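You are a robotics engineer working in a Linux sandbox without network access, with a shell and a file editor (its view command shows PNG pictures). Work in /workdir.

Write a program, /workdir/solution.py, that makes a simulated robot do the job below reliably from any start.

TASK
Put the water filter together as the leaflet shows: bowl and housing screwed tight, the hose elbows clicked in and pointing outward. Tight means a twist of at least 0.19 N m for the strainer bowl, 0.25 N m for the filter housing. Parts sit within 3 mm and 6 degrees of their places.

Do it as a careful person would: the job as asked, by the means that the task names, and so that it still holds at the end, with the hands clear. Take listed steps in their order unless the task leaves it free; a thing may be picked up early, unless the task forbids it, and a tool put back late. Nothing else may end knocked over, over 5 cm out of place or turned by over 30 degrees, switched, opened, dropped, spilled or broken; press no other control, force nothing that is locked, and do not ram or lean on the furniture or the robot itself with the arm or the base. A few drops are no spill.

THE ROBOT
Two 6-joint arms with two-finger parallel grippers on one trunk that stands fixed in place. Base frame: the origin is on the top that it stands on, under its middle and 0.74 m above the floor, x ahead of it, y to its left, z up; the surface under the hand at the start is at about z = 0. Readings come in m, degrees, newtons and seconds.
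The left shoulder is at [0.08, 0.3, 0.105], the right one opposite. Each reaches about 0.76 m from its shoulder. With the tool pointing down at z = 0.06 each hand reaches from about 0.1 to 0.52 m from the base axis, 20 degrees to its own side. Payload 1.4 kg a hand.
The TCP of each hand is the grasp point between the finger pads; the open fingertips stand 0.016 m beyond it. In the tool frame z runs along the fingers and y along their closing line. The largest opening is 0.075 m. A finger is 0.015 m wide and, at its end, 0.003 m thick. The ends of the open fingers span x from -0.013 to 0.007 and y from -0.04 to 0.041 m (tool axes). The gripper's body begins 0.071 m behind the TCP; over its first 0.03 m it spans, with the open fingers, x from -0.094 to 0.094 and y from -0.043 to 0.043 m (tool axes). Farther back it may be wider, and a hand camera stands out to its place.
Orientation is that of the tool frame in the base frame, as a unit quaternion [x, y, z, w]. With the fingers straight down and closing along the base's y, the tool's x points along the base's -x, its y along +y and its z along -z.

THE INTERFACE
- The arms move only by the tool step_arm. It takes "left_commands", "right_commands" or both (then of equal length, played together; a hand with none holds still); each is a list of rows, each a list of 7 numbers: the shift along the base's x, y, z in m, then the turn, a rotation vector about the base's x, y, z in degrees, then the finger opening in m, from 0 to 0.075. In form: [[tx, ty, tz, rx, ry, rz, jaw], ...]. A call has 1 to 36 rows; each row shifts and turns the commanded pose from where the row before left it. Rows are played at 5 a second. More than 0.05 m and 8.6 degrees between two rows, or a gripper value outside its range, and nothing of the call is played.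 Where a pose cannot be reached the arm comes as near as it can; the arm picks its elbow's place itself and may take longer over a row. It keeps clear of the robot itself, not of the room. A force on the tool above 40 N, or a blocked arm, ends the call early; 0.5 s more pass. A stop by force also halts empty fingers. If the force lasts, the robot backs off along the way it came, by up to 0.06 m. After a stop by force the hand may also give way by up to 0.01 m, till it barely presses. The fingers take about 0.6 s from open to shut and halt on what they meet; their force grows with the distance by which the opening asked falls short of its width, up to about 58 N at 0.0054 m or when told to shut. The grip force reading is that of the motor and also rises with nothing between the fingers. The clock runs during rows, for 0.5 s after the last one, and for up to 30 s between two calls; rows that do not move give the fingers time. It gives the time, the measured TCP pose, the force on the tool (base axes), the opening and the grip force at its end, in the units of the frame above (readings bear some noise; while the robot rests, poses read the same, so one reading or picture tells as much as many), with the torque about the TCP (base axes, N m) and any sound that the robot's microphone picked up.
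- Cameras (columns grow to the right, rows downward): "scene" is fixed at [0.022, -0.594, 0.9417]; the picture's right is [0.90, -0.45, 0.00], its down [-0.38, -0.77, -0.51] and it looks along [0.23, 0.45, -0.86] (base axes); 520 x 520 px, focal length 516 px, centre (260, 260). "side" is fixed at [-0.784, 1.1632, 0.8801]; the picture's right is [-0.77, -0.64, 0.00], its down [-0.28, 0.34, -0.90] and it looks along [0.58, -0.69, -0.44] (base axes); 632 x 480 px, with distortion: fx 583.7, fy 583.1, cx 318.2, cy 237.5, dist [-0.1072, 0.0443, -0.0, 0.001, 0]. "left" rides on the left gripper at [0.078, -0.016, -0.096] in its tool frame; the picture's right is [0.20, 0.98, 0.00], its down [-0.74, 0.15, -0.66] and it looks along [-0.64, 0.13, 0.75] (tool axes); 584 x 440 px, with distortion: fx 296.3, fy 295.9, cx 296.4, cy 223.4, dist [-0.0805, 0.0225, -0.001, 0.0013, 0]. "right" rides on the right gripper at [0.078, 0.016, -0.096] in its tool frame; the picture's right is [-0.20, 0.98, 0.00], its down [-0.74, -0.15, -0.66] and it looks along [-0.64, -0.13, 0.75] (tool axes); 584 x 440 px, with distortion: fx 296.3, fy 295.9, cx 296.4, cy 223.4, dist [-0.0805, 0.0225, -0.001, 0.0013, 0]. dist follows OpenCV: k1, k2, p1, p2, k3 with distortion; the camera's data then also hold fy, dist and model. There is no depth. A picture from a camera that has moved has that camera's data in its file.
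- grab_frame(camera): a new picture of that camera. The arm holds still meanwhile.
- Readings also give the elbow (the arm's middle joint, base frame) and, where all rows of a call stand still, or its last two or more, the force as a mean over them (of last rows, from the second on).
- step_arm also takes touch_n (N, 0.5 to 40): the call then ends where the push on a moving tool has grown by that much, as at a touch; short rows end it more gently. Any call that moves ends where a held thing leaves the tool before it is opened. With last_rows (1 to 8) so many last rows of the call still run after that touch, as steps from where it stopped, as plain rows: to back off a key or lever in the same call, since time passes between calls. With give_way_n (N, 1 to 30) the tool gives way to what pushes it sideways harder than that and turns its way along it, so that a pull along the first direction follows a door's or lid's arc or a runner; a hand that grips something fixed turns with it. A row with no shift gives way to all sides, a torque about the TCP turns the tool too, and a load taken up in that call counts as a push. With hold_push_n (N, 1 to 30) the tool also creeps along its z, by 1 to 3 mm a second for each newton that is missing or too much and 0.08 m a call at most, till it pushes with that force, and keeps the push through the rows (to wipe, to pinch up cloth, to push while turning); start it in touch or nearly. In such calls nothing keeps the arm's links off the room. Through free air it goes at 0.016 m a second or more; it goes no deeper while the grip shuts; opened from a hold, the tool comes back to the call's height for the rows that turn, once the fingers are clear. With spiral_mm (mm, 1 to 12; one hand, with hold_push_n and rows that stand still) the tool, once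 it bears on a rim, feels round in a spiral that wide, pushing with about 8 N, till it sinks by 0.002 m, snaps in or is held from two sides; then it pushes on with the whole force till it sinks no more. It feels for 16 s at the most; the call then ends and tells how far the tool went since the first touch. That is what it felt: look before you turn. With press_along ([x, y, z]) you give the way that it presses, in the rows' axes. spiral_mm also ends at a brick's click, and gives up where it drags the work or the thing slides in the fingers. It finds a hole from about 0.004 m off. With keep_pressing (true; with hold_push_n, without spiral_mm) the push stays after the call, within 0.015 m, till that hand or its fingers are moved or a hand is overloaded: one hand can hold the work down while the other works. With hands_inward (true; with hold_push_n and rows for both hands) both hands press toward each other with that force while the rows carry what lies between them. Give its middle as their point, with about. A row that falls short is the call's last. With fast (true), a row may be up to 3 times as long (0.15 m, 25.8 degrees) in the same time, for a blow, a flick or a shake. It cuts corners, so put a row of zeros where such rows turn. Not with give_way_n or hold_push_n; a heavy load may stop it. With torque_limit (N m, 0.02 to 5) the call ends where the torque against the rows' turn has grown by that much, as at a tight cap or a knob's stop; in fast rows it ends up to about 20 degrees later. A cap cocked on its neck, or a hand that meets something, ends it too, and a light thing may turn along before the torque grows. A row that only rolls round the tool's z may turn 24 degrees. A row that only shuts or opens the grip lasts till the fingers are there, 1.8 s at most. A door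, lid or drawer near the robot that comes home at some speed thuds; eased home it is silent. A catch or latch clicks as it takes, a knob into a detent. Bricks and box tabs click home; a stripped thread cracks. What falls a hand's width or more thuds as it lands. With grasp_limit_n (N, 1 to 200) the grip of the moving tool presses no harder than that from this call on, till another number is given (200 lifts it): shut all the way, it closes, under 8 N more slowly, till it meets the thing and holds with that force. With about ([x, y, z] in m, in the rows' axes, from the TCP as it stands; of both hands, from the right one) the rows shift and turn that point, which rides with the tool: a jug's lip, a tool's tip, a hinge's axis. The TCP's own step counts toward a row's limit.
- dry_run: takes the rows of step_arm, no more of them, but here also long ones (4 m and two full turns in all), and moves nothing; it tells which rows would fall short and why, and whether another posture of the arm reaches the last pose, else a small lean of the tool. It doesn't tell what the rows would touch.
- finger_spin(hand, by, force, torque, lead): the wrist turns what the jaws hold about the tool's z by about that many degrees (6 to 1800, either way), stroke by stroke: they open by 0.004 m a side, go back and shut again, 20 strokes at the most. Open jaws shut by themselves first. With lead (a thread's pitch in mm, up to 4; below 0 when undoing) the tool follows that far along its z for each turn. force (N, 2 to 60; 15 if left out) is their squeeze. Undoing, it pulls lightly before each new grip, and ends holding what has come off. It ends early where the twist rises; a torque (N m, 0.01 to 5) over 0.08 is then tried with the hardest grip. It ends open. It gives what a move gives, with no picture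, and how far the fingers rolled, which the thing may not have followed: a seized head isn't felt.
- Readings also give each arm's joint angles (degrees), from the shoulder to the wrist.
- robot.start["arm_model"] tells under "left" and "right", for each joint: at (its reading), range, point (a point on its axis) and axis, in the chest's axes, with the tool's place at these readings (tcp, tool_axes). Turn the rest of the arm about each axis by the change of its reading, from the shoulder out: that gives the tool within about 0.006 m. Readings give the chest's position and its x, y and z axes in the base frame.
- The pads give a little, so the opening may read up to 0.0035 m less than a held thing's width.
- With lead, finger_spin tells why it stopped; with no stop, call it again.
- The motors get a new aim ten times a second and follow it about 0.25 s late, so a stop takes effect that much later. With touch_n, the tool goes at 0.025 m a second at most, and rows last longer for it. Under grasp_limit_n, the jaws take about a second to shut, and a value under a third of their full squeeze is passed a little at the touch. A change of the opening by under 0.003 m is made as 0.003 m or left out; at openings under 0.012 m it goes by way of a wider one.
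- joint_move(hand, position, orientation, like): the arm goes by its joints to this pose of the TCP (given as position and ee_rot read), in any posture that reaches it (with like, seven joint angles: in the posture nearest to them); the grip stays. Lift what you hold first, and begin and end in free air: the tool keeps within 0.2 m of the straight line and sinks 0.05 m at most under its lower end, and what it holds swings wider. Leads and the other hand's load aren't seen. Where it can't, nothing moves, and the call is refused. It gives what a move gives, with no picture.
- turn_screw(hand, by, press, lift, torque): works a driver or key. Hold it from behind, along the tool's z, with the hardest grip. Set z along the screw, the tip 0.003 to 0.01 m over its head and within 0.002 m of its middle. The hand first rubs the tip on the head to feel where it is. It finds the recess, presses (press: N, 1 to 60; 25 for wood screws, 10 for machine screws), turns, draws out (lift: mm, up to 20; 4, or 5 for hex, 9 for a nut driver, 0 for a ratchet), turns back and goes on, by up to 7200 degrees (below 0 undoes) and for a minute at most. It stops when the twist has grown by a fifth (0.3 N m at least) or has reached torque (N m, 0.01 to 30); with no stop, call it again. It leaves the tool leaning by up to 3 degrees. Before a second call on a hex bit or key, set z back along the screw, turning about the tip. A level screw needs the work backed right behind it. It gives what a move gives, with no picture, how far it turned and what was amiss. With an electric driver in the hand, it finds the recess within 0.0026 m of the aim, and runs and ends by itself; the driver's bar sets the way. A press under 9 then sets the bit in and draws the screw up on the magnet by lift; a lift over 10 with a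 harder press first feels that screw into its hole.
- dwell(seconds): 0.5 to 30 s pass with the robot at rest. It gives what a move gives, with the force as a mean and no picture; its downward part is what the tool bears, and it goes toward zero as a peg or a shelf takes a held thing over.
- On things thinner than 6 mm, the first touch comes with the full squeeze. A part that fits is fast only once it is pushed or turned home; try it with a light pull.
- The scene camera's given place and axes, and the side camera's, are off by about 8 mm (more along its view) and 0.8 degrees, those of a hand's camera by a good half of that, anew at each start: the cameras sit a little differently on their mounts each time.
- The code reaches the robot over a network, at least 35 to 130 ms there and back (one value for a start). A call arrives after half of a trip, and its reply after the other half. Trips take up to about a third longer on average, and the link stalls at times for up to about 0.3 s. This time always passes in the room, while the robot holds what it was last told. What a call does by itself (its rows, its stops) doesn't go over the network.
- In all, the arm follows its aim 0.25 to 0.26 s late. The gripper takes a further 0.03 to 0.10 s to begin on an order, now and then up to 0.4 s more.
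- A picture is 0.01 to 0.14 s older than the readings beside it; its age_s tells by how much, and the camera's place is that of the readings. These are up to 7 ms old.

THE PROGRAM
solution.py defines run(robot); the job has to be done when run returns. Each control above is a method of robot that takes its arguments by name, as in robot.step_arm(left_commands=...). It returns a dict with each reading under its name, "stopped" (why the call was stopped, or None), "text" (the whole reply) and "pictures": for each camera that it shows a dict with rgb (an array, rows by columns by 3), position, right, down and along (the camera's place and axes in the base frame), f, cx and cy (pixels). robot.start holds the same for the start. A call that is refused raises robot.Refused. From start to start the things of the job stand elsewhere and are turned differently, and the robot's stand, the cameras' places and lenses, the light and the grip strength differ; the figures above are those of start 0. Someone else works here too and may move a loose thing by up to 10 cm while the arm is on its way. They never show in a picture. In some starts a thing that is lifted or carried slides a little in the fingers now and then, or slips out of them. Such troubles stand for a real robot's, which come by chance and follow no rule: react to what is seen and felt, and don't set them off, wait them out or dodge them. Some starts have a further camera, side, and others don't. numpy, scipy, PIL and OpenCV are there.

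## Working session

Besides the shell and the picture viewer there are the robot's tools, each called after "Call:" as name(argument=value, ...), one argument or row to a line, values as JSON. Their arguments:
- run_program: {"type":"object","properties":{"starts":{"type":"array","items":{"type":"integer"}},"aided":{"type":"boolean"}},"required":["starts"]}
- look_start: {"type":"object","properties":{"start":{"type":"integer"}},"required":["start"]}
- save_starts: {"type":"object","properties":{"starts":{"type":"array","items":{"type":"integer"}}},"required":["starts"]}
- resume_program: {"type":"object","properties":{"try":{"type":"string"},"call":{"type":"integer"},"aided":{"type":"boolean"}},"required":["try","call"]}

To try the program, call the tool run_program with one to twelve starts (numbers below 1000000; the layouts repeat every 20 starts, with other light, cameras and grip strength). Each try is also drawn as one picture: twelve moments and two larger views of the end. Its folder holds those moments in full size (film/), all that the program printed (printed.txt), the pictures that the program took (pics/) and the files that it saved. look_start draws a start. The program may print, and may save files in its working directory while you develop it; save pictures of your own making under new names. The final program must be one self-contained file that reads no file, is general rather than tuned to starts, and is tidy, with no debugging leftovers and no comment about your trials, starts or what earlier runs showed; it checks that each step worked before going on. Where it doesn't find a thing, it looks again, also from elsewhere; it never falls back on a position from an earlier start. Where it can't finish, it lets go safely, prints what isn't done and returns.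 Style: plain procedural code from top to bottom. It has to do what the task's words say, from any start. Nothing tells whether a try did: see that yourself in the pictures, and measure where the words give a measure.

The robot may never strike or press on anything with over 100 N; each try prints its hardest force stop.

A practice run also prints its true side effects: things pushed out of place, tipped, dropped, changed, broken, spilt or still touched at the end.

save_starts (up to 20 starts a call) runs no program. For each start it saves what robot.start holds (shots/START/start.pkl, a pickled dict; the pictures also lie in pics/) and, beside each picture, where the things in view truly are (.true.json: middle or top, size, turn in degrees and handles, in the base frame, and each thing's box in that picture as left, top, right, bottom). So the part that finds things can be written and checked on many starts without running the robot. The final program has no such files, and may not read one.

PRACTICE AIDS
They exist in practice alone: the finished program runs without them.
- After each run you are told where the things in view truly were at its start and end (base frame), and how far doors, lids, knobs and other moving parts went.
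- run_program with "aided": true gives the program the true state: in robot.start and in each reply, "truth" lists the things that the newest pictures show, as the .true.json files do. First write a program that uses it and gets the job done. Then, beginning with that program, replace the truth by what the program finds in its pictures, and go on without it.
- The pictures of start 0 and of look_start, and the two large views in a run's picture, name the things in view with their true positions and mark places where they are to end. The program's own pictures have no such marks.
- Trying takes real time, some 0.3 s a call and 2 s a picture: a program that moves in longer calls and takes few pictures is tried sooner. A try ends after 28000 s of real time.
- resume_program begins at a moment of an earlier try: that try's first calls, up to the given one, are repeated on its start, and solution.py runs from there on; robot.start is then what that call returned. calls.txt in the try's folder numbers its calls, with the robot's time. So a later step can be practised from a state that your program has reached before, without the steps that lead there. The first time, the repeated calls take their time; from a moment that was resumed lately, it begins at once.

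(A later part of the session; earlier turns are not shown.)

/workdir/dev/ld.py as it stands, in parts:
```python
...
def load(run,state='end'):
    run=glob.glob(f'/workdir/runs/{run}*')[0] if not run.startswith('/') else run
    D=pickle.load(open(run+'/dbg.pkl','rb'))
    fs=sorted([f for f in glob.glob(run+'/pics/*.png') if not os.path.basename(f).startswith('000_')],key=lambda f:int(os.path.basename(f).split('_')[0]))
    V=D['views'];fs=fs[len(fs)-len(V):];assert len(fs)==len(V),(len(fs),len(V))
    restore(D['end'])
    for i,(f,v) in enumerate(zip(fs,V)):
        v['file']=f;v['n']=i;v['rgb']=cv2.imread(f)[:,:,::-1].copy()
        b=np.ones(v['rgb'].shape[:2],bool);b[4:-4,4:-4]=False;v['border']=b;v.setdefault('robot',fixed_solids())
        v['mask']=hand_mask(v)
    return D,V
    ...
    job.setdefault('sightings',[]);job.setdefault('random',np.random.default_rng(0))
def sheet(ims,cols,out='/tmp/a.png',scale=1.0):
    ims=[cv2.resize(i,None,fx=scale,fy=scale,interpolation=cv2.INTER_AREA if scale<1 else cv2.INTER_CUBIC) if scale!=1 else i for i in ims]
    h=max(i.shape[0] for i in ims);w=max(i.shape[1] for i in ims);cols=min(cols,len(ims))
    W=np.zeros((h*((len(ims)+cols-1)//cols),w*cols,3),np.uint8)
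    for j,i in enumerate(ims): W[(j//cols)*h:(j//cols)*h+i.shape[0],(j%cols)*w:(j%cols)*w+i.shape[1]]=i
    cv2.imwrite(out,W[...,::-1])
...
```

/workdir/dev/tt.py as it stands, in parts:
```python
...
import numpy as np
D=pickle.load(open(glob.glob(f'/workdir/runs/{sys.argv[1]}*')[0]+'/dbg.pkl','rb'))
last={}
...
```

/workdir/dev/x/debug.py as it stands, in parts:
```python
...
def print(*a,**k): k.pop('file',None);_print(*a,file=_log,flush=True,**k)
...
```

Call:
run_program(
  starts=[200,201,202,203,204,205,206,207,208,209,210,211],
)

```text
start 200: the program ran to its end; ended at 1703 s after 697 calls; force stops 0; side effects: none; picture: runs/051_start200/film.png
truly, at the start (base frame, m): gauze strainer middle [0.287, 0.211, 0.02], turned -105.0 degrees; seal ring middle [0.271, -0.29, 0.02], turned 65.0 degrees; filter cartridge middle [0.287, -0.459, 0.04], turned 159.0 degrees; strainer bowl middle [0.162, 0.207, 0.024], turned 65.0 degrees; filter housing middle [0.502, -0.279, 0.029], turned -43.0 degrees; hose elbow middle [0.26, 0.431, 0.008], turned 85.0 degrees; hose elbow middle [0.219, 0.08, 0.014], turned 53.0 degrees; elbow block middle [0.375, 0.29, 0.013], turned -90.0 degrees; seal rest middle [0.271, -0.29, 0.009], turned -115.0 degrees; filter leaflet middle [0.591, 0.039, 0.133], turned -82.0 degrees
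truly, at the end (base frame, m): gauze strainer middle [0.3, 0.048, 0.074], turned -135.0 degrees; seal ring middle [0.299, -0.045, 0.044], turned -121.0 degrees; filter cartridge middle [0.3, -0.045, 0.098], turned -123.0 degrees; strainer bowl middle [0.3, 0.048, 0.071], turned 138.0 degrees; filter housing middle [0.3, -0.045, 0.095], turned -163.0 degrees; hose elbow middle [0.3, 0.138, 0.047], turned -90.0 degrees; hose elbow middle [0.3, -0.138, 0.047], turned -89.0 degrees; seal rest middle [0.271, -0.29, 0.009], turned -115.0 degrees; elbow block middle [0.375, 0.29, 0.013], turned -90.0 degrees
The filter is put together.

start 201: the program ran to its end; ended at 1922 s after 862 calls; force stops 0; side effects: none; picture: runs/051_start201/film.png
truly, at the start (base frame, m): gauze strainer middle [0.453, 0.143, 0.02], turned -48.0 degrees; seal ring middle [0.232, -0.177, 0.02], turned 81.0 degrees; filter cartridge middle [0.44, 0.035, 0.04], turned 135.0 degrees; strainer bowl middle [0.332, 0.453, 0.024], turned -121.0 degrees; filter housing middle [0.439, -0.262, 0.029], turned -119.0 degrees; hose elbow middle [0.232, 0.034, 0.008], turned 174.0 degrees; hose elbow middle [0.261, 0.267, 0.008], turned 7.0 degrees; elbow block middle [0.425, 0.29, 0.013], turned -90.0 degrees; seal rest middle [0.232, -0.177, 0.009], turned -99.0 degrees; filter leaflet middle [0.662, 0.006, 0.133], turned -94.0 degrees
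truly, at the end (base frame, m): gauze strainer middle [0.351, 0.048, 0.074], turned -67.0 degrees; seal ring middle [0.35, -0.045, 0.044], turned -118.0 degrees; filter cartridge middle [0.351, -0.045, 0.098], turned 140.0 degrees; strainer bowl middle [0.35, 0.048, 0.071], turned -112.0 degrees; filter housing middle [0.35, -0.045, 0.095], turned 161.0 degrees; hose elbow middle [0.35, 0.138, 0.047], turned -89.0 degrees; hose elbow middle [0.35, -0.138, 0.047], turned -89.0 degrees; seal rest middle [0.232, -0.177, 0.009], turned -99.0 degrees; elbow block middle [0.425, 0.29, 0.013], turned -90.0 degrees
The filter is put together.

start 202: the program ran to its end; ended at 2323 s after 944 calls; force stops 0; side effects: none; picture: runs/051_start202/film.png
truly, at the start (base frame, m): gauze strainer middle [0.252, 0.112, 0.02], turned 139.0 degrees; seal ring middle [0.37, -0.483, 0.02], turned 67.0 degrees; filter cartridge middle [0.099, -0.475, 0.04], turned -65.0 degrees; strainer bowl middle [0.258, -0.024, 0.024], turned -175.0 degrees; filter housing middle [0.244, -0.363, 0.029], turned 64.0 degrees; hose elbow middle [0.289, 0.18, 0.008], turned -31.0 degrees; hose elbow middle [0.345, -0.021, 0.013], turned 173.0 degrees; seal rest middle [0.37, -0.483, 0.009], turned -113.0 degrees; elbow block middle [0.425, 0.09, 0.013], turned -90.0 degrees; filter leaflet middle [0.64, -0.145, 0.133], turned -79.0 degrees
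truly, at the end (base frame, m): gauze strainer middle [0.35, -0.151, 0.074], turned 106.0 degrees; seal ring middle [0.351, -0.245, 0.044], turned 94.0 degrees; filter cartridge middle [0.35, -0.245, 0.098], turned 61.0 degrees; strainer bowl middle [0.35, -0.152, 0.071], turned 132.0 degrees; filter housing middle [0.35, -0.245, 0.095], turned 136.0 degrees; hose elbow middle [0.35, -0.062, 0.047], turned -90.0 degrees; hose elbow middle [0.35, -0.338, 0.047], turned -90.0 degrees; seal rest middle [0.37, -0.483, 0.009], turned -113.0 degrees; elbow block middle [0.425, 0.09, 0.013], turned -90.0 degrees
The filter is put together.

start 203: the program ran to its end; ended at 1907 s after 821 calls; force stops 0; side effects: none; picture: runs/051_start203/film.png
truly, at the start (base frame, m): gauze strainer middle [0.463, 0.234, 0.02], turned -60.0 degrees; seal ring middle [0.373, -0.103, 0.02], turned 96.0 degrees; filter cartridge middle [0.224, 0.185, 0.04], turned 17.0 degrees; strainer bowl middle [0.246, 0.448, 0.024], turned 141.0 degrees; filter housing middle [0.491, -0.201, 0.029], turned 3.0 degrees; hose elbow middle [0.464, 0.355, 0.008], turned 112.0 degrees; hose elbow middle [0.15, 0.452, 0.008], turned -165.0 degrees; elbow block middle [0.425, 0.49, 0.013], turned -90.0 degrees; seal rest middle [0.373, -0.103, 0.009], turned -84.0 degrees; filter leaflet middle [0.653, 0.294, 0.133], turned -86.0 degrees
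truly, at the end (base frame, m): gauze strainer middle [0.325, 0.285, 0.055], turned -156.0 degrees; seal ring middle [0.35, 0.156, 0.044], turned 75.0 degrees; filter cartridge middle [0.351, 0.155, 0.098], turned 24.0 degrees; strainer bowl middle [0.35, 0.248, 0.071], turned -97.0 degrees; filter housing middle [0.35, 0.155, 0.095], turned -103.0 degrees; hose elbow middle [0.35, 0.338, 0.047], turned -90.0 degrees; hose elbow middle [0.35, 0.062, 0.047], turned -89.0 degrees; elbow block middle [0.425, 0.49, 0.013], turned -90.0 degrees; seal rest middle [0.373, -0.103, 0.009], turned -84.0 degrees
The filter is put together.

start 204: the program ran to its end; ended at 1904 s after 802 calls; force stops 0; side effects: none; picture: runs/051_start204/film.png
truly, at the start (base frame, m): gauze strainer middle [0.509, 0.27, 0.02], turned 45.0 degrees; seal ring middle [0.167, -0.253, 0.02], turned 75.0 degrees; filter cartridge middle [0.169, -0.136, 0.04], turned -54.0 degrees; strainer bowl middle [0.198, 0.335, 0.024], turned -7.0 degrees; filter housing middle [0.442, -0.176, 0.029], turned -16.0 degrees; hose elbow middle [0.427, -0.036, 0.008], turned 111.0 degrees; hose elbow middle [0.155, 0.181, 0.008], turned 152.0 degrees; elbow block middle [0.375, 0.24, 0.013], turned -90.0 degrees; filter leaflet middle [0.619, -0.156, 0.133], turned -88.0 degrees; seal rest middle [0.167, -0.253, 0.009], turned -105.0 degrees
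truly, at the end (base frame, m): gauze strainer middle [0.3, -0.002, 0.074], turned 2.0 degrees; seal ring middle [0.301, -0.095, 0.044], turned -132.0 degrees; filter cartridge middle [0.301, -0.095, 0.098], turned -72.0 degrees; strainer bowl middle [0.3, -0.002, 0.071], turned 138.0 degrees; filter housing middle [0.3, -0.095, 0.095], turned -130.0 degrees; hose elbow middle [0.3, 0.088, 0.047], turned -89.0 degrees; hose elbow middle [0.3, -0.188, 0.047], turned -90.0 degrees; seal rest middle [0.167, -0.253, 0.009], turned -105.0 degrees; elbow block middle [0.375, 0.24, 0.013], turned -90.0 degrees
The filter is put together.

start 205: the program ran to its end; ended at 1877 s after 803 calls; force stops 0; side effects: none; picture: runs/051_start205/film.png
truly, at the start (base frame, m): gauze strainer middle [0.229, 0.186, 0.02], turned -102.0 degrees; seal ring middle [0.304, -0.326, 0.02], turned 114.0 degrees; filter cartridge middle [0.471, -0.364, 0.04], turned -89.0 degrees; strainer bowl middle [0.294, 0.171, 0.024], turned -90.0 degrees; filter housing middle [0.191, -0.456, 0.029], turned 116.0 degrees; hose elbow middle [0.154, 0.265, 0.008], turned -85.0 degrees; hose elbow middle [0.283, 0.354, 0.008], turned -101.0 degrees; elbow block middle [0.375, 0.24, 0.013], turned -90.0 degrees; seal rest middle [0.304, -0.326, 0.009], turned -66.0 degrees; filter leaflet middle [0.535, -0.066, 0.133], turned -95.0 degrees
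truly, at the end (base frame, m): gauze strainer middle [0.3, -0.002, 0.074], turned -169.0 degrees; seal ring middle [0.299, -0.095, 0.044], turned -153.0 degrees; filter cartridge middle [0.301, -0.095, 0.098], turned -34.0 degrees; strainer bowl middle [0.3, -0.002, 0.071], turned 148.0 degrees; filter housing middle [0.3, -0.095, 0.095], turned 136.0 degrees; hose elbow middle [0.3, 0.088, 0.047], turned -90.0 degrees; hose elbow middle [0.3, -0.188, 0.047], turned -89.0 degrees; seal rest middle [0.304, -0.326, 0.009], turned -66.0 degrees; elbow block middle [0.375, 0.24, 0.013], turned -90.0 degrees
The filter is put together.

start 206: the program ran to its end; ended at 1904 s after 801 calls; force stops 0; side effects: none; picture: runs/051_start206/film.png
truly, at the start (base frame, m): gauze strainer middle [0.364, 0.333, 0.02], turned -1.0 degrees; seal ring middle [0.261, -0.311, 0.02], turned 127.0 degrees; filter cartridge middle [0.145, -0.226, 0.04], turned -65.0 degrees; strainer bowl middle [0.171, 0.324, 0.024], turned 1.0 degrees; filter housing middle [0.49, -0.316, 0.029], turned -69.0 degrees; hose elbow middle [0.475, 0.136, 0.008], turned -16.0 degrees; hose elbow middle [0.323, 0.209, 0.008], turned 38.0 degrees; elbow block middle [0.425, 0.29, 0.013], turned -90.0 degrees; seal rest middle [0.261, -0.311, 0.009], turned -53.0 degrees; filter leaflet middle [0.651, 0.055, 0.133], turned -88.0 degrees
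truly, at the end (base frame, m): gauze strainer middle [0.35, 0.048, 0.074], turned -68.0 degrees; seal ring middle [0.35, -0.046, 0.044], turned -118.0 degrees; filter cartridge middle [0.35, -0.045, 0.098], turned 97.0 degrees; strainer bowl middle [0.35, 0.048, 0.071], turned 162.0 degrees; filter housing middle [0.35, -0.045, 0.095], turned -151.0 degrees; hose elbow middle [0.35, 0.138, 0.047], turned -89.0 degrees; hose elbow middle [0.35, -0.138, 0.047], turned -90.0 degrees; seal rest middle [0.261, -0.312, 0.009], turned -54.0 degrees; elbow block middle [0.425, 0.29, 0.013], turned -90.0 degrees
The filter is put together.

start 207: the program ran to its end; ended at 1802 s after 790 calls; force stops 0; side effects: none; picture: runs/051_start207/film.png
truly, at the start (base frame, m): gauze strainer middle [0.439, -0.096, 0.02], turned 34.0 degrees; seal ring middle [0.164, -0.298, 0.02], turned 77.0 degrees; filter cartridge middle [0.131, -0.165, 0.04], turned -65.0 degrees; strainer bowl middle [0.156, -0.087, 0.024], turned 106.0 degrees; filter housing middle [0.424, -0.25, 0.029], turned 127.0 degrees; hose elbow middle [0.448, 0.104, 0.008], turned 86.0 degrees; hose elbow middle [0.286, 0.262, 0.008], turned -88.0 degrees; elbow block middle [0.375, 0.24, 0.013], turned -90.0 degrees; seal rest middle [0.164, -0.298, 0.009], turned -103.0 degrees; filter leaflet middle [0.615, -0.043, 0.133], turned -88.0 degrees
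truly, at the end (base frame, m): gauze strainer middle [0.301, -0.002, 0.074], turned 66.0 degrees; seal ring middle [0.3, -0.095, 0.044], turned -119.0 degrees; filter cartridge middle [0.299, -0.095, 0.098], turned -46.0 degrees; strainer bowl middle [0.3, -0.002, 0.071], turned 49.0 degrees; filter housing middle [0.3, -0.095, 0.095], turned -163.0 degrees; hose elbow middle [0.3, 0.088, 0.047], turned -89.0 degrees; hose elbow middle [0.3, -0.188, 0.047], turned -89.0 degrees; seal rest middle [0.164, -0.298, 0.009], turned -103.0 degrees; elbow block middle [0.375, 0.24, 0.013], turned -90.0 degrees
The filter is put together.

start 208: the program ran to its end; ended at 2013 s after 902 calls; force stops 0; side effects: none; picture: runs/051_start208/film.png
truly, at the start (base frame, m): gauze strainer middle [0.46, -0.017, 0.02], turned -41.0 degrees; seal ring middle [0.247, -0.222, 0.02], turned 104.0 degrees; filter cartridge middle [0.482, -0.091, 0.04], turned 165.0 degrees; strainer bowl middle [0.379, 0.461, 0.024], turned 56.0 degrees; filter housing middle [0.451, -0.28, 0.029], turned 105.0 degrees; hose elbow middle [0.266, 0.175, 0.013], turned 131.0 degrees; hose elbow middle [0.26, 0.373, 0.031], turned 24.0 degrees; elbow block middle [0.297, 0.325, 0.013], turned -76.0 degrees; seal rest middle [0.247, -0.222, 0.009], turned -76.0 degrees; filter leaflet middle [0.639, -0.009, 0.133], turned -91.0 degrees
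truly, at the end (base frame, m): gauze strainer middle [0.351, 0.098, 0.074], turned -34.0 degrees; seal ring middle [0.351, 0.005, 0.044], turned 121.0 degrees; filter cartridge middle [0.351, 0.005, 0.098], turned -176.0 degrees; strainer bowl middle [0.35, 0.098, 0.071], turned -174.0 degrees; filter housing middle [0.35, 0.005, 0.095], turned -144.0 degrees; hose elbow middle [0.35, 0.188, 0.047], turned -90.0 degrees; hose elbow middle [0.35, -0.088, 0.047], turned -89.0 degrees; elbow block middle [0.297, 0.325, 0.013], turned -76.0 degrees; seal rest middle [0.247, -0.222, 0.009], turned -76.0 degrees
The filter is put together.

start 209: the program ran to its end; ended at 2029 s after 874 calls; force stops 0; side effects: none; picture: runs/051_start209/film.png
truly, at the start (base frame, m): gauze strainer middle [0.414, 0.059, 0.02], turned -94.0 degrees; seal ring middle [0.153, -0.196, 0.02], turned 79.0 degrees; filter cartridge middle [0.383, -0.095, 0.04], turned 33.0 degrees; strainer bowl middle [0.433, 0.183, 0.024], turned 41.0 degrees; filter housing middle [0.378, -0.229, 0.029], turned 121.0 degrees; hose elbow middle [0.151, 0.139, 0.008], turned 86.0 degrees; hose elbow middle [0.429, 0.285, 0.008], turned 118.0 degrees; elbow block middle [0.375, 0.34, 0.013], turned -90.0 degrees; filter leaflet middle [0.613, 0.104, 0.133], turned -86.0 degrees; seal rest middle [0.153, -0.196, 0.009], turned -101.0 degrees
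truly, at the end (base frame, m): gauze strainer middle [0.3, 0.098, 0.074], turned -100.0 degrees; seal ring middle [0.3, 0.006, 0.044], turned -111.0 degrees; filter cartridge middle [0.3, 0.005, 0.098], turned 50.0 degrees; strainer bowl middle [0.3, 0.098, 0.071], turned -141.0 degrees; filter housing middle [0.3, 0.005, 0.095], turned -127.0 degrees; hose elbow middle [0.3, 0.188, 0.047], turned -90.0 degrees; hose elbow middle [0.3, -0.088, 0.047], turned -90.0 degrees; elbow block middle [0.375, 0.34, 0.013], turned -90.0 degrees; seal rest middle [0.153, -0.196, 0.009], turned -101.0 degrees
The filter is put together.

start 210: the program ran to its end; ended at 1861 s after 747 calls; force stops 0; side effects: none; picture: runs/051_start210/film.png
truly, at the start (base frame, m): gauze strainer middle [0.501, 0.365, 0.02], turned -176.0 degrees; seal ring middle [0.268, -0.236, 0.02], turned 95.0 degrees; filter cartridge middle [0.21, -0.106, 0.04], turned -75.0 degrees; strainer bowl middle [0.146, 0.146, 0.024], turned 158.0 degrees; filter housing middle [0.412, -0.172, 0.029], turned 135.0 degrees; hose elbow middle [0.303, 0.312, 0.008], turned -66.0 degrees; hose elbow middle [0.465, 0.136, 0.008], turned 105.0 degrees; elbow block middle [0.375, 0.29, 0.013], turned -90.0 degrees; seal rest middle [0.268, -0.236, 0.009], turned -85.0 degrees; filter leaflet middle [0.623, 0.012, 0.133], turned -91.0 degrees
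truly, at the end (base frame, m): gauze strainer middle [0.3, 0.047, 0.074], turned 126.0 degrees; seal ring middle [0.3, -0.044, 0.044], turned -145.0 degrees; strainer bowl middle [0.3, 0.048, 0.071], turned -1.0 degrees; filter housing middle [0.3, -0.045, 0.095], turned -152.0 degrees; hose elbow middle [0.3, 0.138, 0.047], turned -89.0 degrees; hose elbow middle [0.3, -0.138, 0.047], turned -89.0 degrees; seal rest middle [0.268, -0.236, 0.009], turned -85.0 degrees; elbow block middle [0.375, 0.29, 0.013], turned -90.0 degrees
The filter is put together.

start 211: the program ran to its end; ended at 1945 s after 790 calls; force stops 0; side effects: none; picture: runs/051_start211/film.png
truly, at the start (base frame, m): gauze strainer middle [0.443, -0.128, 0.02], turned -165.0 degrees; seal ring middle [0.318, -0.346, 0.02], turned 109.0 degrees; filter cartridge middle [0.453, -0.53, 0.04], turned 110.0 degrees; strainer bowl middle [0.143, -0.073, 0.024], turned 121.0 degrees; filter housing middle [0.427, -0.319, 0.029], turned -115.0 degrees; hose elbow middle [0.164, 0.122, 0.008], turned -97.0 degrees; hose elbow middle [0.449, 0.027, 0.008], turned -105.0 degrees; elbow block middle [0.375, 0.19, 0.013], turned -90.0 degrees; seal rest middle [0.318, -0.346, 0.009], turned -71.0 degrees; filter leaflet middle [0.618, -0.201, 0.133], turned -89.0 degrees
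truly, at the end (base frame, m): gauze strainer middle [0.3, -0.052, 0.074], turned 68.0 degrees; seal ring middle [0.3, -0.145, 0.044], turned 123.0 degrees; filter cartridge middle [0.299, -0.145, 0.098], turned 175.0 degrees; strainer bowl middle [0.3, -0.052, 0.071], turned 62.0 degrees; filter housing middle [0.3, -0.145, 0.095], turned -141.0 degrees; hose elbow middle [0.3, 0.038, 0.047], turned -88.0 degrees; hose elbow middle [0.3, -0.238, 0.047], turned -91.0 degrees; seal rest middle [0.319, -0.346, 0.009], turned -71.0 degrees; elbow block middle [0.375, 0.19, 0.013], turned -90.0 degrees; filter leaflet middle [0.618, -0.201, 0.133], turned -89.0 degrees
The filter is put together.
```

View /workdir/runs/051_start203/film.png

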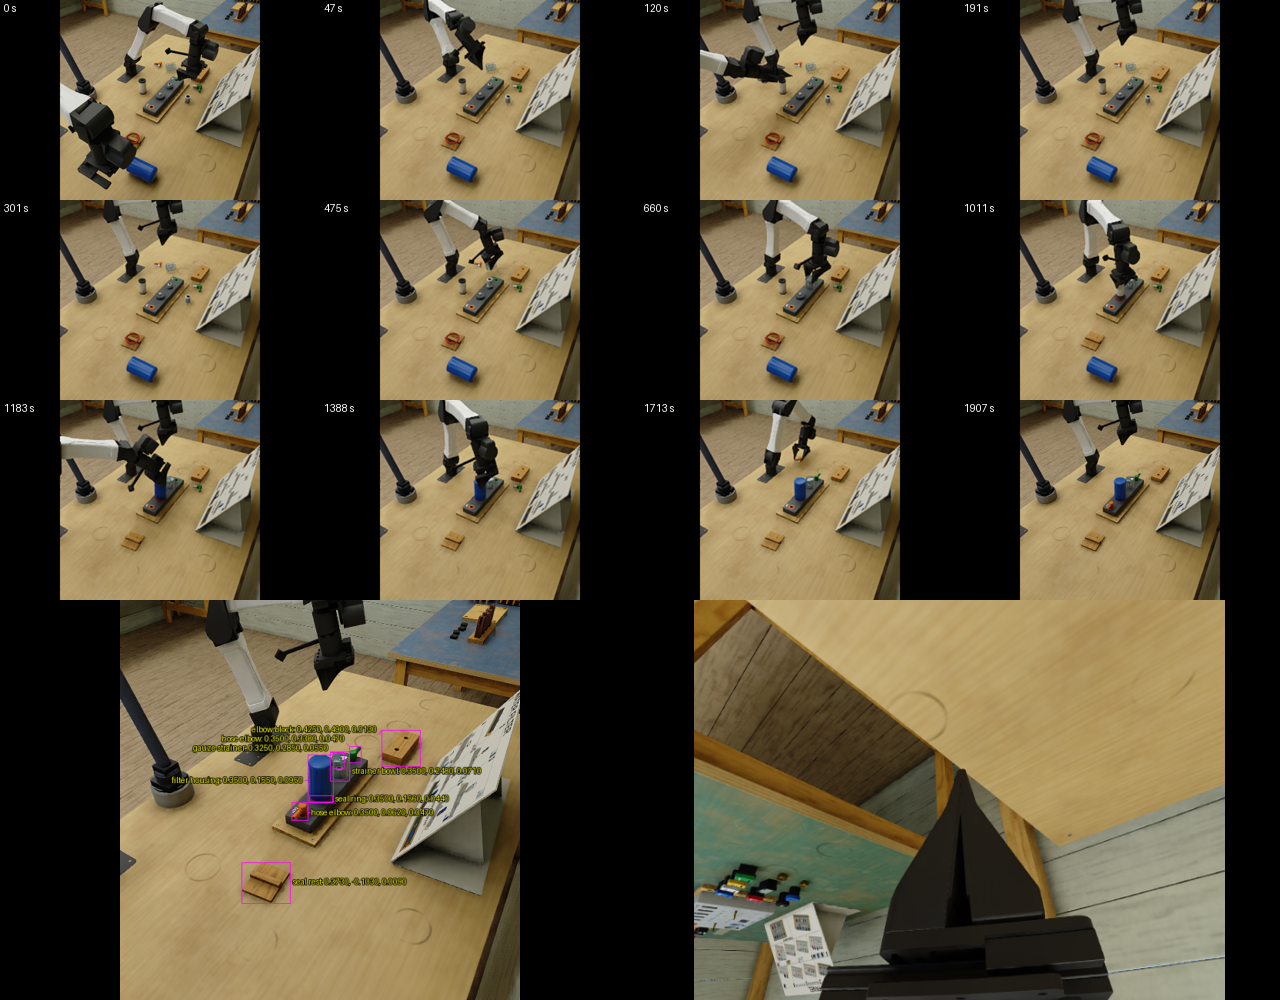

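```bash
cd /workdir/runs/051_start203; ls pics | tr '\n' ' ' | cut -c1-2500; echo; ls film; sed -n 80,260p calls.txt | cut -c1-110 | awk '{printf "%s | ", $0}' | sed 's/  */ /g' | cut -c1-7000
```

```text
000_left.json 000_left.png 000_right.json 000_right.png 000_scene.json 000_scene.png 000_side.json 000_side.png 007_right.json 007_right.png 013_left.json 013_left.png 017_left.json 017_left.png 020_left.json 020_left.png 022_left.json 022_left.png 026_left.json 026_left.png 030_left.json 030_left.png 034_left.json 034_left.png 037_left.json 037_left.png 039_left.json 039_left.png 042_left.json 042_left.png 044_left.json 044_left.png 049_right.json 049_right.png 052_right.json 052_right.png 054_right.json 054_right.png 058_right.json 058_right.png 060_right.json 060_right.png 064_right.json 064_right.png 068_right.json 068_right.png 072_right.json 072_right.png 075_right.json 075_right.png 077_right.json 077_right.png 079_right.json 079_right.png 083_right.json 083_right.png 087_left.json 087_left.png 091_right.json 091_right.png 093_right.json 093_right.png 097_left.json 097_left.png 099_left.json 099_left.png 103_right.json 103_right.png 105_right.json 105_right.png 109_left.json 109_left.png 111_left.json 111_left.png 113_left.json 113_left.png 117_left.json 117_left.png 120_left.json 120_left.png 122_left.json 122_left.png 124_left.json 124_left.png 127_left.json 127_left.png 129_left.json 129_left.png 133_left.json 133_left.png 147_left.json 147_left.png 151_right.json 151_right.png 159_left.json 159_left.png 160_right.json 160_right.png 176_left.json 176_left.png 178_left.json 178_left.png 181_left.json 181_left.png 183_left.json 183_left.png 185_left.json 185_left.png 187_left.json 187_left.png 189_left.json 189_left.png 192_left.json 192_left.png 197_left.json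 197_left.png 216_left.json 216_left.png 219_left.json 219_left.png 224_left.json 224_left.png 235_left.json 235_left.png 238_right.json 238_right.png 240_right.json 240_right.png 243_left.json 243_left.png 244_right.json 244_right.png 248_right.json 248_right.png 256_left.json 256_left.png 259_right.json 259_right.png 262_right.json 262_right.png 277_left.json 277_left.png 280_left.json 280_left.png 371_left.json 371_left.png 373_left.json 373_left.png 377_right.json 377_right.png 380_right.json 380_right.png 384_left.json 384_left.png 400_left.json 400_left.png 402_right.json 402_right.png 407_left.json 407_left.png 408_right.json 408_right.png 420_left.json 420_left.png 422_left.json 422_left.png 425_left.json 425_left.png 427_left.json 427_left.png 430_left.json 430_left.png 444_left.json 444_left.png 446_right.json 446_right.png 462_left.json 462_left.png 464_left.json 464_left.png 467_ri

00_0s.png
01_47s.png
02_120s.png
03_191s.png
04_301s.png
05_475s.png
06_660s.png
07_1011s.png
08_1183s.png
09_1388s.png
10_1713s.png
11_1907s.png
80 257.4 s step_arm | 81 257.4 s grab_frame | 82 262.0 s step_arm | 83 264.3 s step_arm | 84 264.4 s grab_frame | 85 268.1 s step_arm | 86 268.2 s grab_frame | 87 272.8 s step_arm | 88 272.8 s grab_frame | 89 300.9 s step_arm | 90 310.3 s step_arm | 91 310.3 s grab_frame | 92 317.2 s step_arm | 93 317.2 s grab_frame | 94 321.4 s step_arm | 95 321.4 s grab_frame | 96 328.5 s step_arm | 97 328.6 s grab_frame | 98 334.0 s step_arm | 99 334.0 s grab_frame | 100 340.6 s step_arm | 101 340.7 s grab_frame | 102 343.1 s step_arm | 103 347.8 s step_arm | 104 348.8 s step_arm | 105 348.8 s grab_frame | 106 351.6 s step_arm | 107 352.5 s step_arm | 108 353.5 s step_arm | 109 356.0 s step_arm | 110 357.2 s step_arm | 111 359.1 s step_arm | 112 362.2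 s step_arm | 113 363.5 s step_arm | 114 364.5 s step_arm | 115 365.4 s step_arm | 116 366.4 s step_arm | 117 367.3 s step_arm | 118 367.4 s grab_frame | 119 375.3 s step_arm | 120 376.1 s step_arm | 121 376.1 s grab_frame | 122 377.8 s step_arm | 123 378.8 s step_arm | 124 379.7 s step_arm | 125 380.7 s step_arm | 126 381.6 s step_arm | 127 382.6 s step_arm | 128 383.5 s step_arm | 129 383.6 s grab_frame | 130 383.6 s grab_frame | 131 391.4 s step_arm | 132 392.2 s step_arm | 133 393.5 s step_arm | 134 394.5 s step_arm | 135 395.4 s step_arm | 136 396.4 s step_arm | 137 397.3 s step_arm | 138 398.9 s step_arm | 139 400.2 s step_arm | 140 401.6 s step_arm | 141 403.1 s step_arm | 142 405.1 s step_arm | 143 408.1 s step_arm | 144 410.3 s step_arm | 145 410.4 s grab_frame | 146 416.1 s step_arm | 147 416.2 s grab_frame | 148 423.8 s step_arm | 149 423.8 s grab_frame | 150 429.0 s step_arm | 151 429.0 s grab_frame | 152 434.3 s step_arm | 153 434.4 s grab_frame | 154 440.3 s step_arm | 155 440.3 s grab_frame | 156 445.0 s step_arm | 157 445.1 s grab_frame | 158 450.3 s step_arm | 159 450.3 s grab_frame | 160 457.4 s step_arm | 161 461.2 s step_arm | 162 462.1 s step_arm | 163 463.1 s step_arm | 164 463.1 s grab_frame | 165 466.0 s step_arm | 166 466.9 s step_arm | 167 468.9 s step_arm | 168 470.0 s step_arm | 169 472.0 s step_arm | 170 473.7 s step_arm | 171 474.7 s step_arm | 172 475.6 s step_arm | 173 476.6 s step_arm | 174 479.0 s step_arm | 175 480.4 s step_arm | 176 481.9 s step_arm | 177 483.5 s step_arm | 178 485.4 s step_arm | 179 487.3 s step_arm | 180 491.0 s step_arm | 181 495.0 s step_arm | 182 495.0 s grab_frame | 183 501.8 s step_arm | 184 501.9 s grab_frame | 185 504.1 s step_arm | 186 505.9 s step_arm | 187 511.0 s step_arm | 188 512.0 s step_arm | 189 512.0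 s grab_frame | 190 514.6 s step_arm | 191 515.6 s step_arm | 192 516.5 s step_arm | 193 518.5 s step_arm | 194 519.6 s step_arm | 195 521.6 s step_arm | 196 528.7 s step_arm | 197 530.1 s step_arm | 198 531.0 s step_arm | 199 531.0 s grab_frame | 200 538.9 s step_arm | 201 540.1 s step_arm | 202 540.1 s grab_frame | 203 543.6 s step_arm | 204 543.6 s grab_frame | 205 546.5 s step_arm | 206 547.5 s step_arm | 207 547.6 s grab_frame | 208 547.6 s grab_frame | 209 555.8 s step_arm | 210 556.9 s step_arm | 211 557.0 s grab_frame | 212 565.1 s step_arm | 213 566.5 s step_arm | 214 569.6 s step_arm | 215 570.6 s step_arm | 216 571.6 s step_arm | 217 572.6 s step_arm | 218 573.5 s step_arm | 219 573.6 s grab_frame | 220 581.5 s step_arm | 221 582.8 s step_arm | 222 582.9 s grab_frame | 223 588.2 s step_arm | 224 588.3 s grab_frame | 225 596.5 s step_arm | 226 597.4 s step_arm | 227 598.8 s step_arm | 228 599.7 s step_arm | 229 600.7 s step_arm | 230 601.6 s step_arm | 231 602.6 s step_arm | 232 603.9 s step_arm | 233 605.3 s step_arm | 234 606.6 s step_arm | 235 608.2 s step_arm | 236 610.1 s step_arm | 237 614.3 s step_arm | 238 619.0 s step_arm | 239 619.1 s grab_frame | 240 625.7 s step_arm | 241 625.7 s grab_frame | 242 627.7 s step_arm | 243 632.3 s step_arm | 244 633.2 s step_arm | 245 636.0 s step_arm | 246 636.9 s step_arm | 247 637.9 s step_arm | 248 638.8 s step_arm | 249 639.8 s step_arm | 250 642.1 s step_arm | 251 648.3 s step_arm | 252 649.8 s step_arm | 253 656.0 s step_arm | 254 656.9 s step_arm | 255 659.9 s step_arm | 256 666.4 s step_arm | 257 668.0 s step_arm | 258 674.1 s step_arm | 259 675.1 s step_arm | 260 677.6 s step_arm | 
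```

```bash
cd /workdir/dev; cat > pics.py <<'E'
import sys,glob,cv2,numpy as np
run=glob.glob(f'/workdir/runs/{sys.argv[1]}*')[0];a,b=int(sys.argv[2]),int(sys.argv[3]);sc=float(sys.argv[4]) if len(sys.argv)>4 else 0.6;cols=int(sys.argv[5]) if len(sys.argv)>5 else 4
fs=sorted([f for f in glob.glob(run+'/pics/*.png') if a<=int(f.split('/')[-1].split('_')[0])<=b],key=lambda f:int(f.split('/')[-1].split('_')[0]))
ims=[]
for f in fs:
    i=cv2.resize(cv2.imread(f),None,fx=sc,fy=sc,interpolation=cv2.INTER_AREA);cv2.putText(i,f.split('/')[-1][:-4],(4,16),0,0.55,(0,255,255),1);ims.append(i)
h,w=ims[0].shape[:2];W=np.zeros((h*((len(ims)+cols-1)//cols),w*cols,3),np.uint8)
for j,i in enumerate(ims): W[j//cols*h:j//cols*h+h,j%cols*w:j%cols*w+w]=i
print(cv2.imwrite('/tmp/a.png',W),len(ims))
E
python3 pics.py 051_start203 176 280 0.6 5
```

```text
True 23
```

View /tmp/a.png

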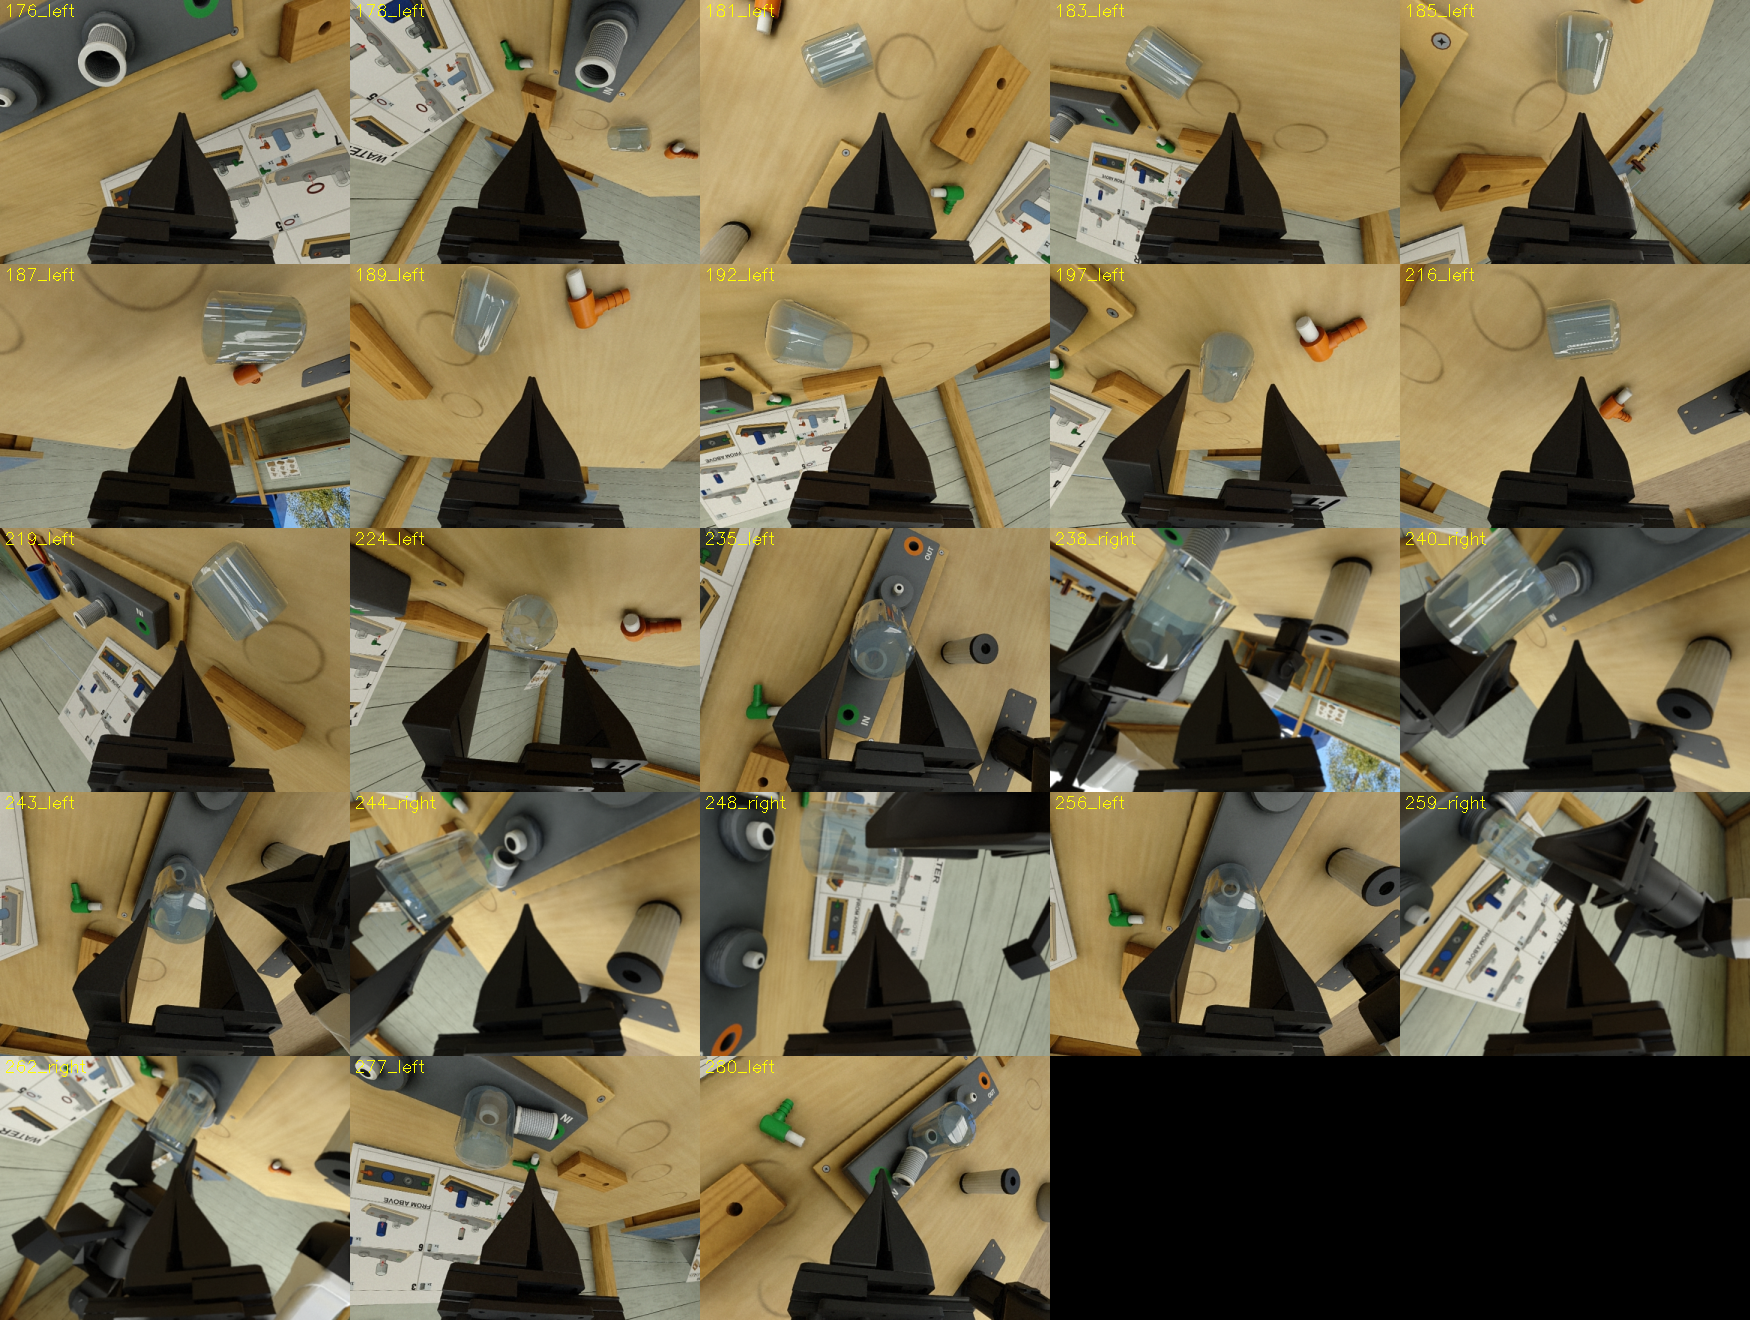

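```bash
cd /workdir/dev; python3 pics.py 051_start203 224 244 1 3; python3 - <<'E'
import glob,re
for f in sorted(glob.glob('/workdir/runs/0[2345]*/log.txt')):
    cur=''
    for l in open(f):
        if 'plan_for' in l: cur=l.strip()[9:70];shown=False
        if 'measure_load' in l and 'nominal' in l:
            v=[float(x) for x in re.findall(r'-?\d+\.\d*',l.split('nominal')[1])]
            if len(v)==6 and (max(map(abs,v[:3]))>5.5 or max(map(abs,v[3:5]))>4.5) and not shown: print(f.split('/')[-2],cur,v);shown=True
E
```

```text
True 6
030_start16 filter housing right merit 0.64 lean -68 w57 [11.5, 1.6, -2.9, 0.5, -7.5, 0.0]
038_start35 filter cartridge left merit 0.86 lean -24 w38 [2.4, -0.7, -8.7, -0.3, -1.5, -0.0]
042_start22 filter cartridge right merit 0.88 lean -12 w38 [-0.8, -0.3, -9.6, 0.3, 1.2, -0.0]
042_start22 filter housing right merit 0.50 lean -79 w57 [19.2, -1.1, -0.8, -0.6, 2.9, -0.0]
042_start36 strainer bowl left merit 0.69 lean 58 w48 [-20.2, -0.8, -0.5, -0.6, 9.2, 0.0]
042_start36 filter housing right merit 0.58 lean -79 w57 [5.6, 1.0, -12.1, 0.8, -1.1, 0.0]
042_start36 orange elbow left merit 0.71 lean 50 w48 [-2.4, -2.2, 1.0, -5.2, 2.4, -0.5]
043_start29 strainer bowl right merit 0.72 lean 42 w48 [7.0, 1.0, -4.4, 1.0, 1.4, -0.0]
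043_start29 orange elbow left merit 0.69 lean 58 w48 [-1.4, -5.7, 2.8, -10.9, 1.1, 0.4]
047_start49 seal ring right merit 0.87 lean 15 w5 [1.7, 1.1, -0.5, -2.5, 8.1, -0.0]
050_start137 strainer bowl left merit 0.77 lean 42 w48 [-6.1, 0.9, 3.4, 0.3, 3.2, -0.0]
```

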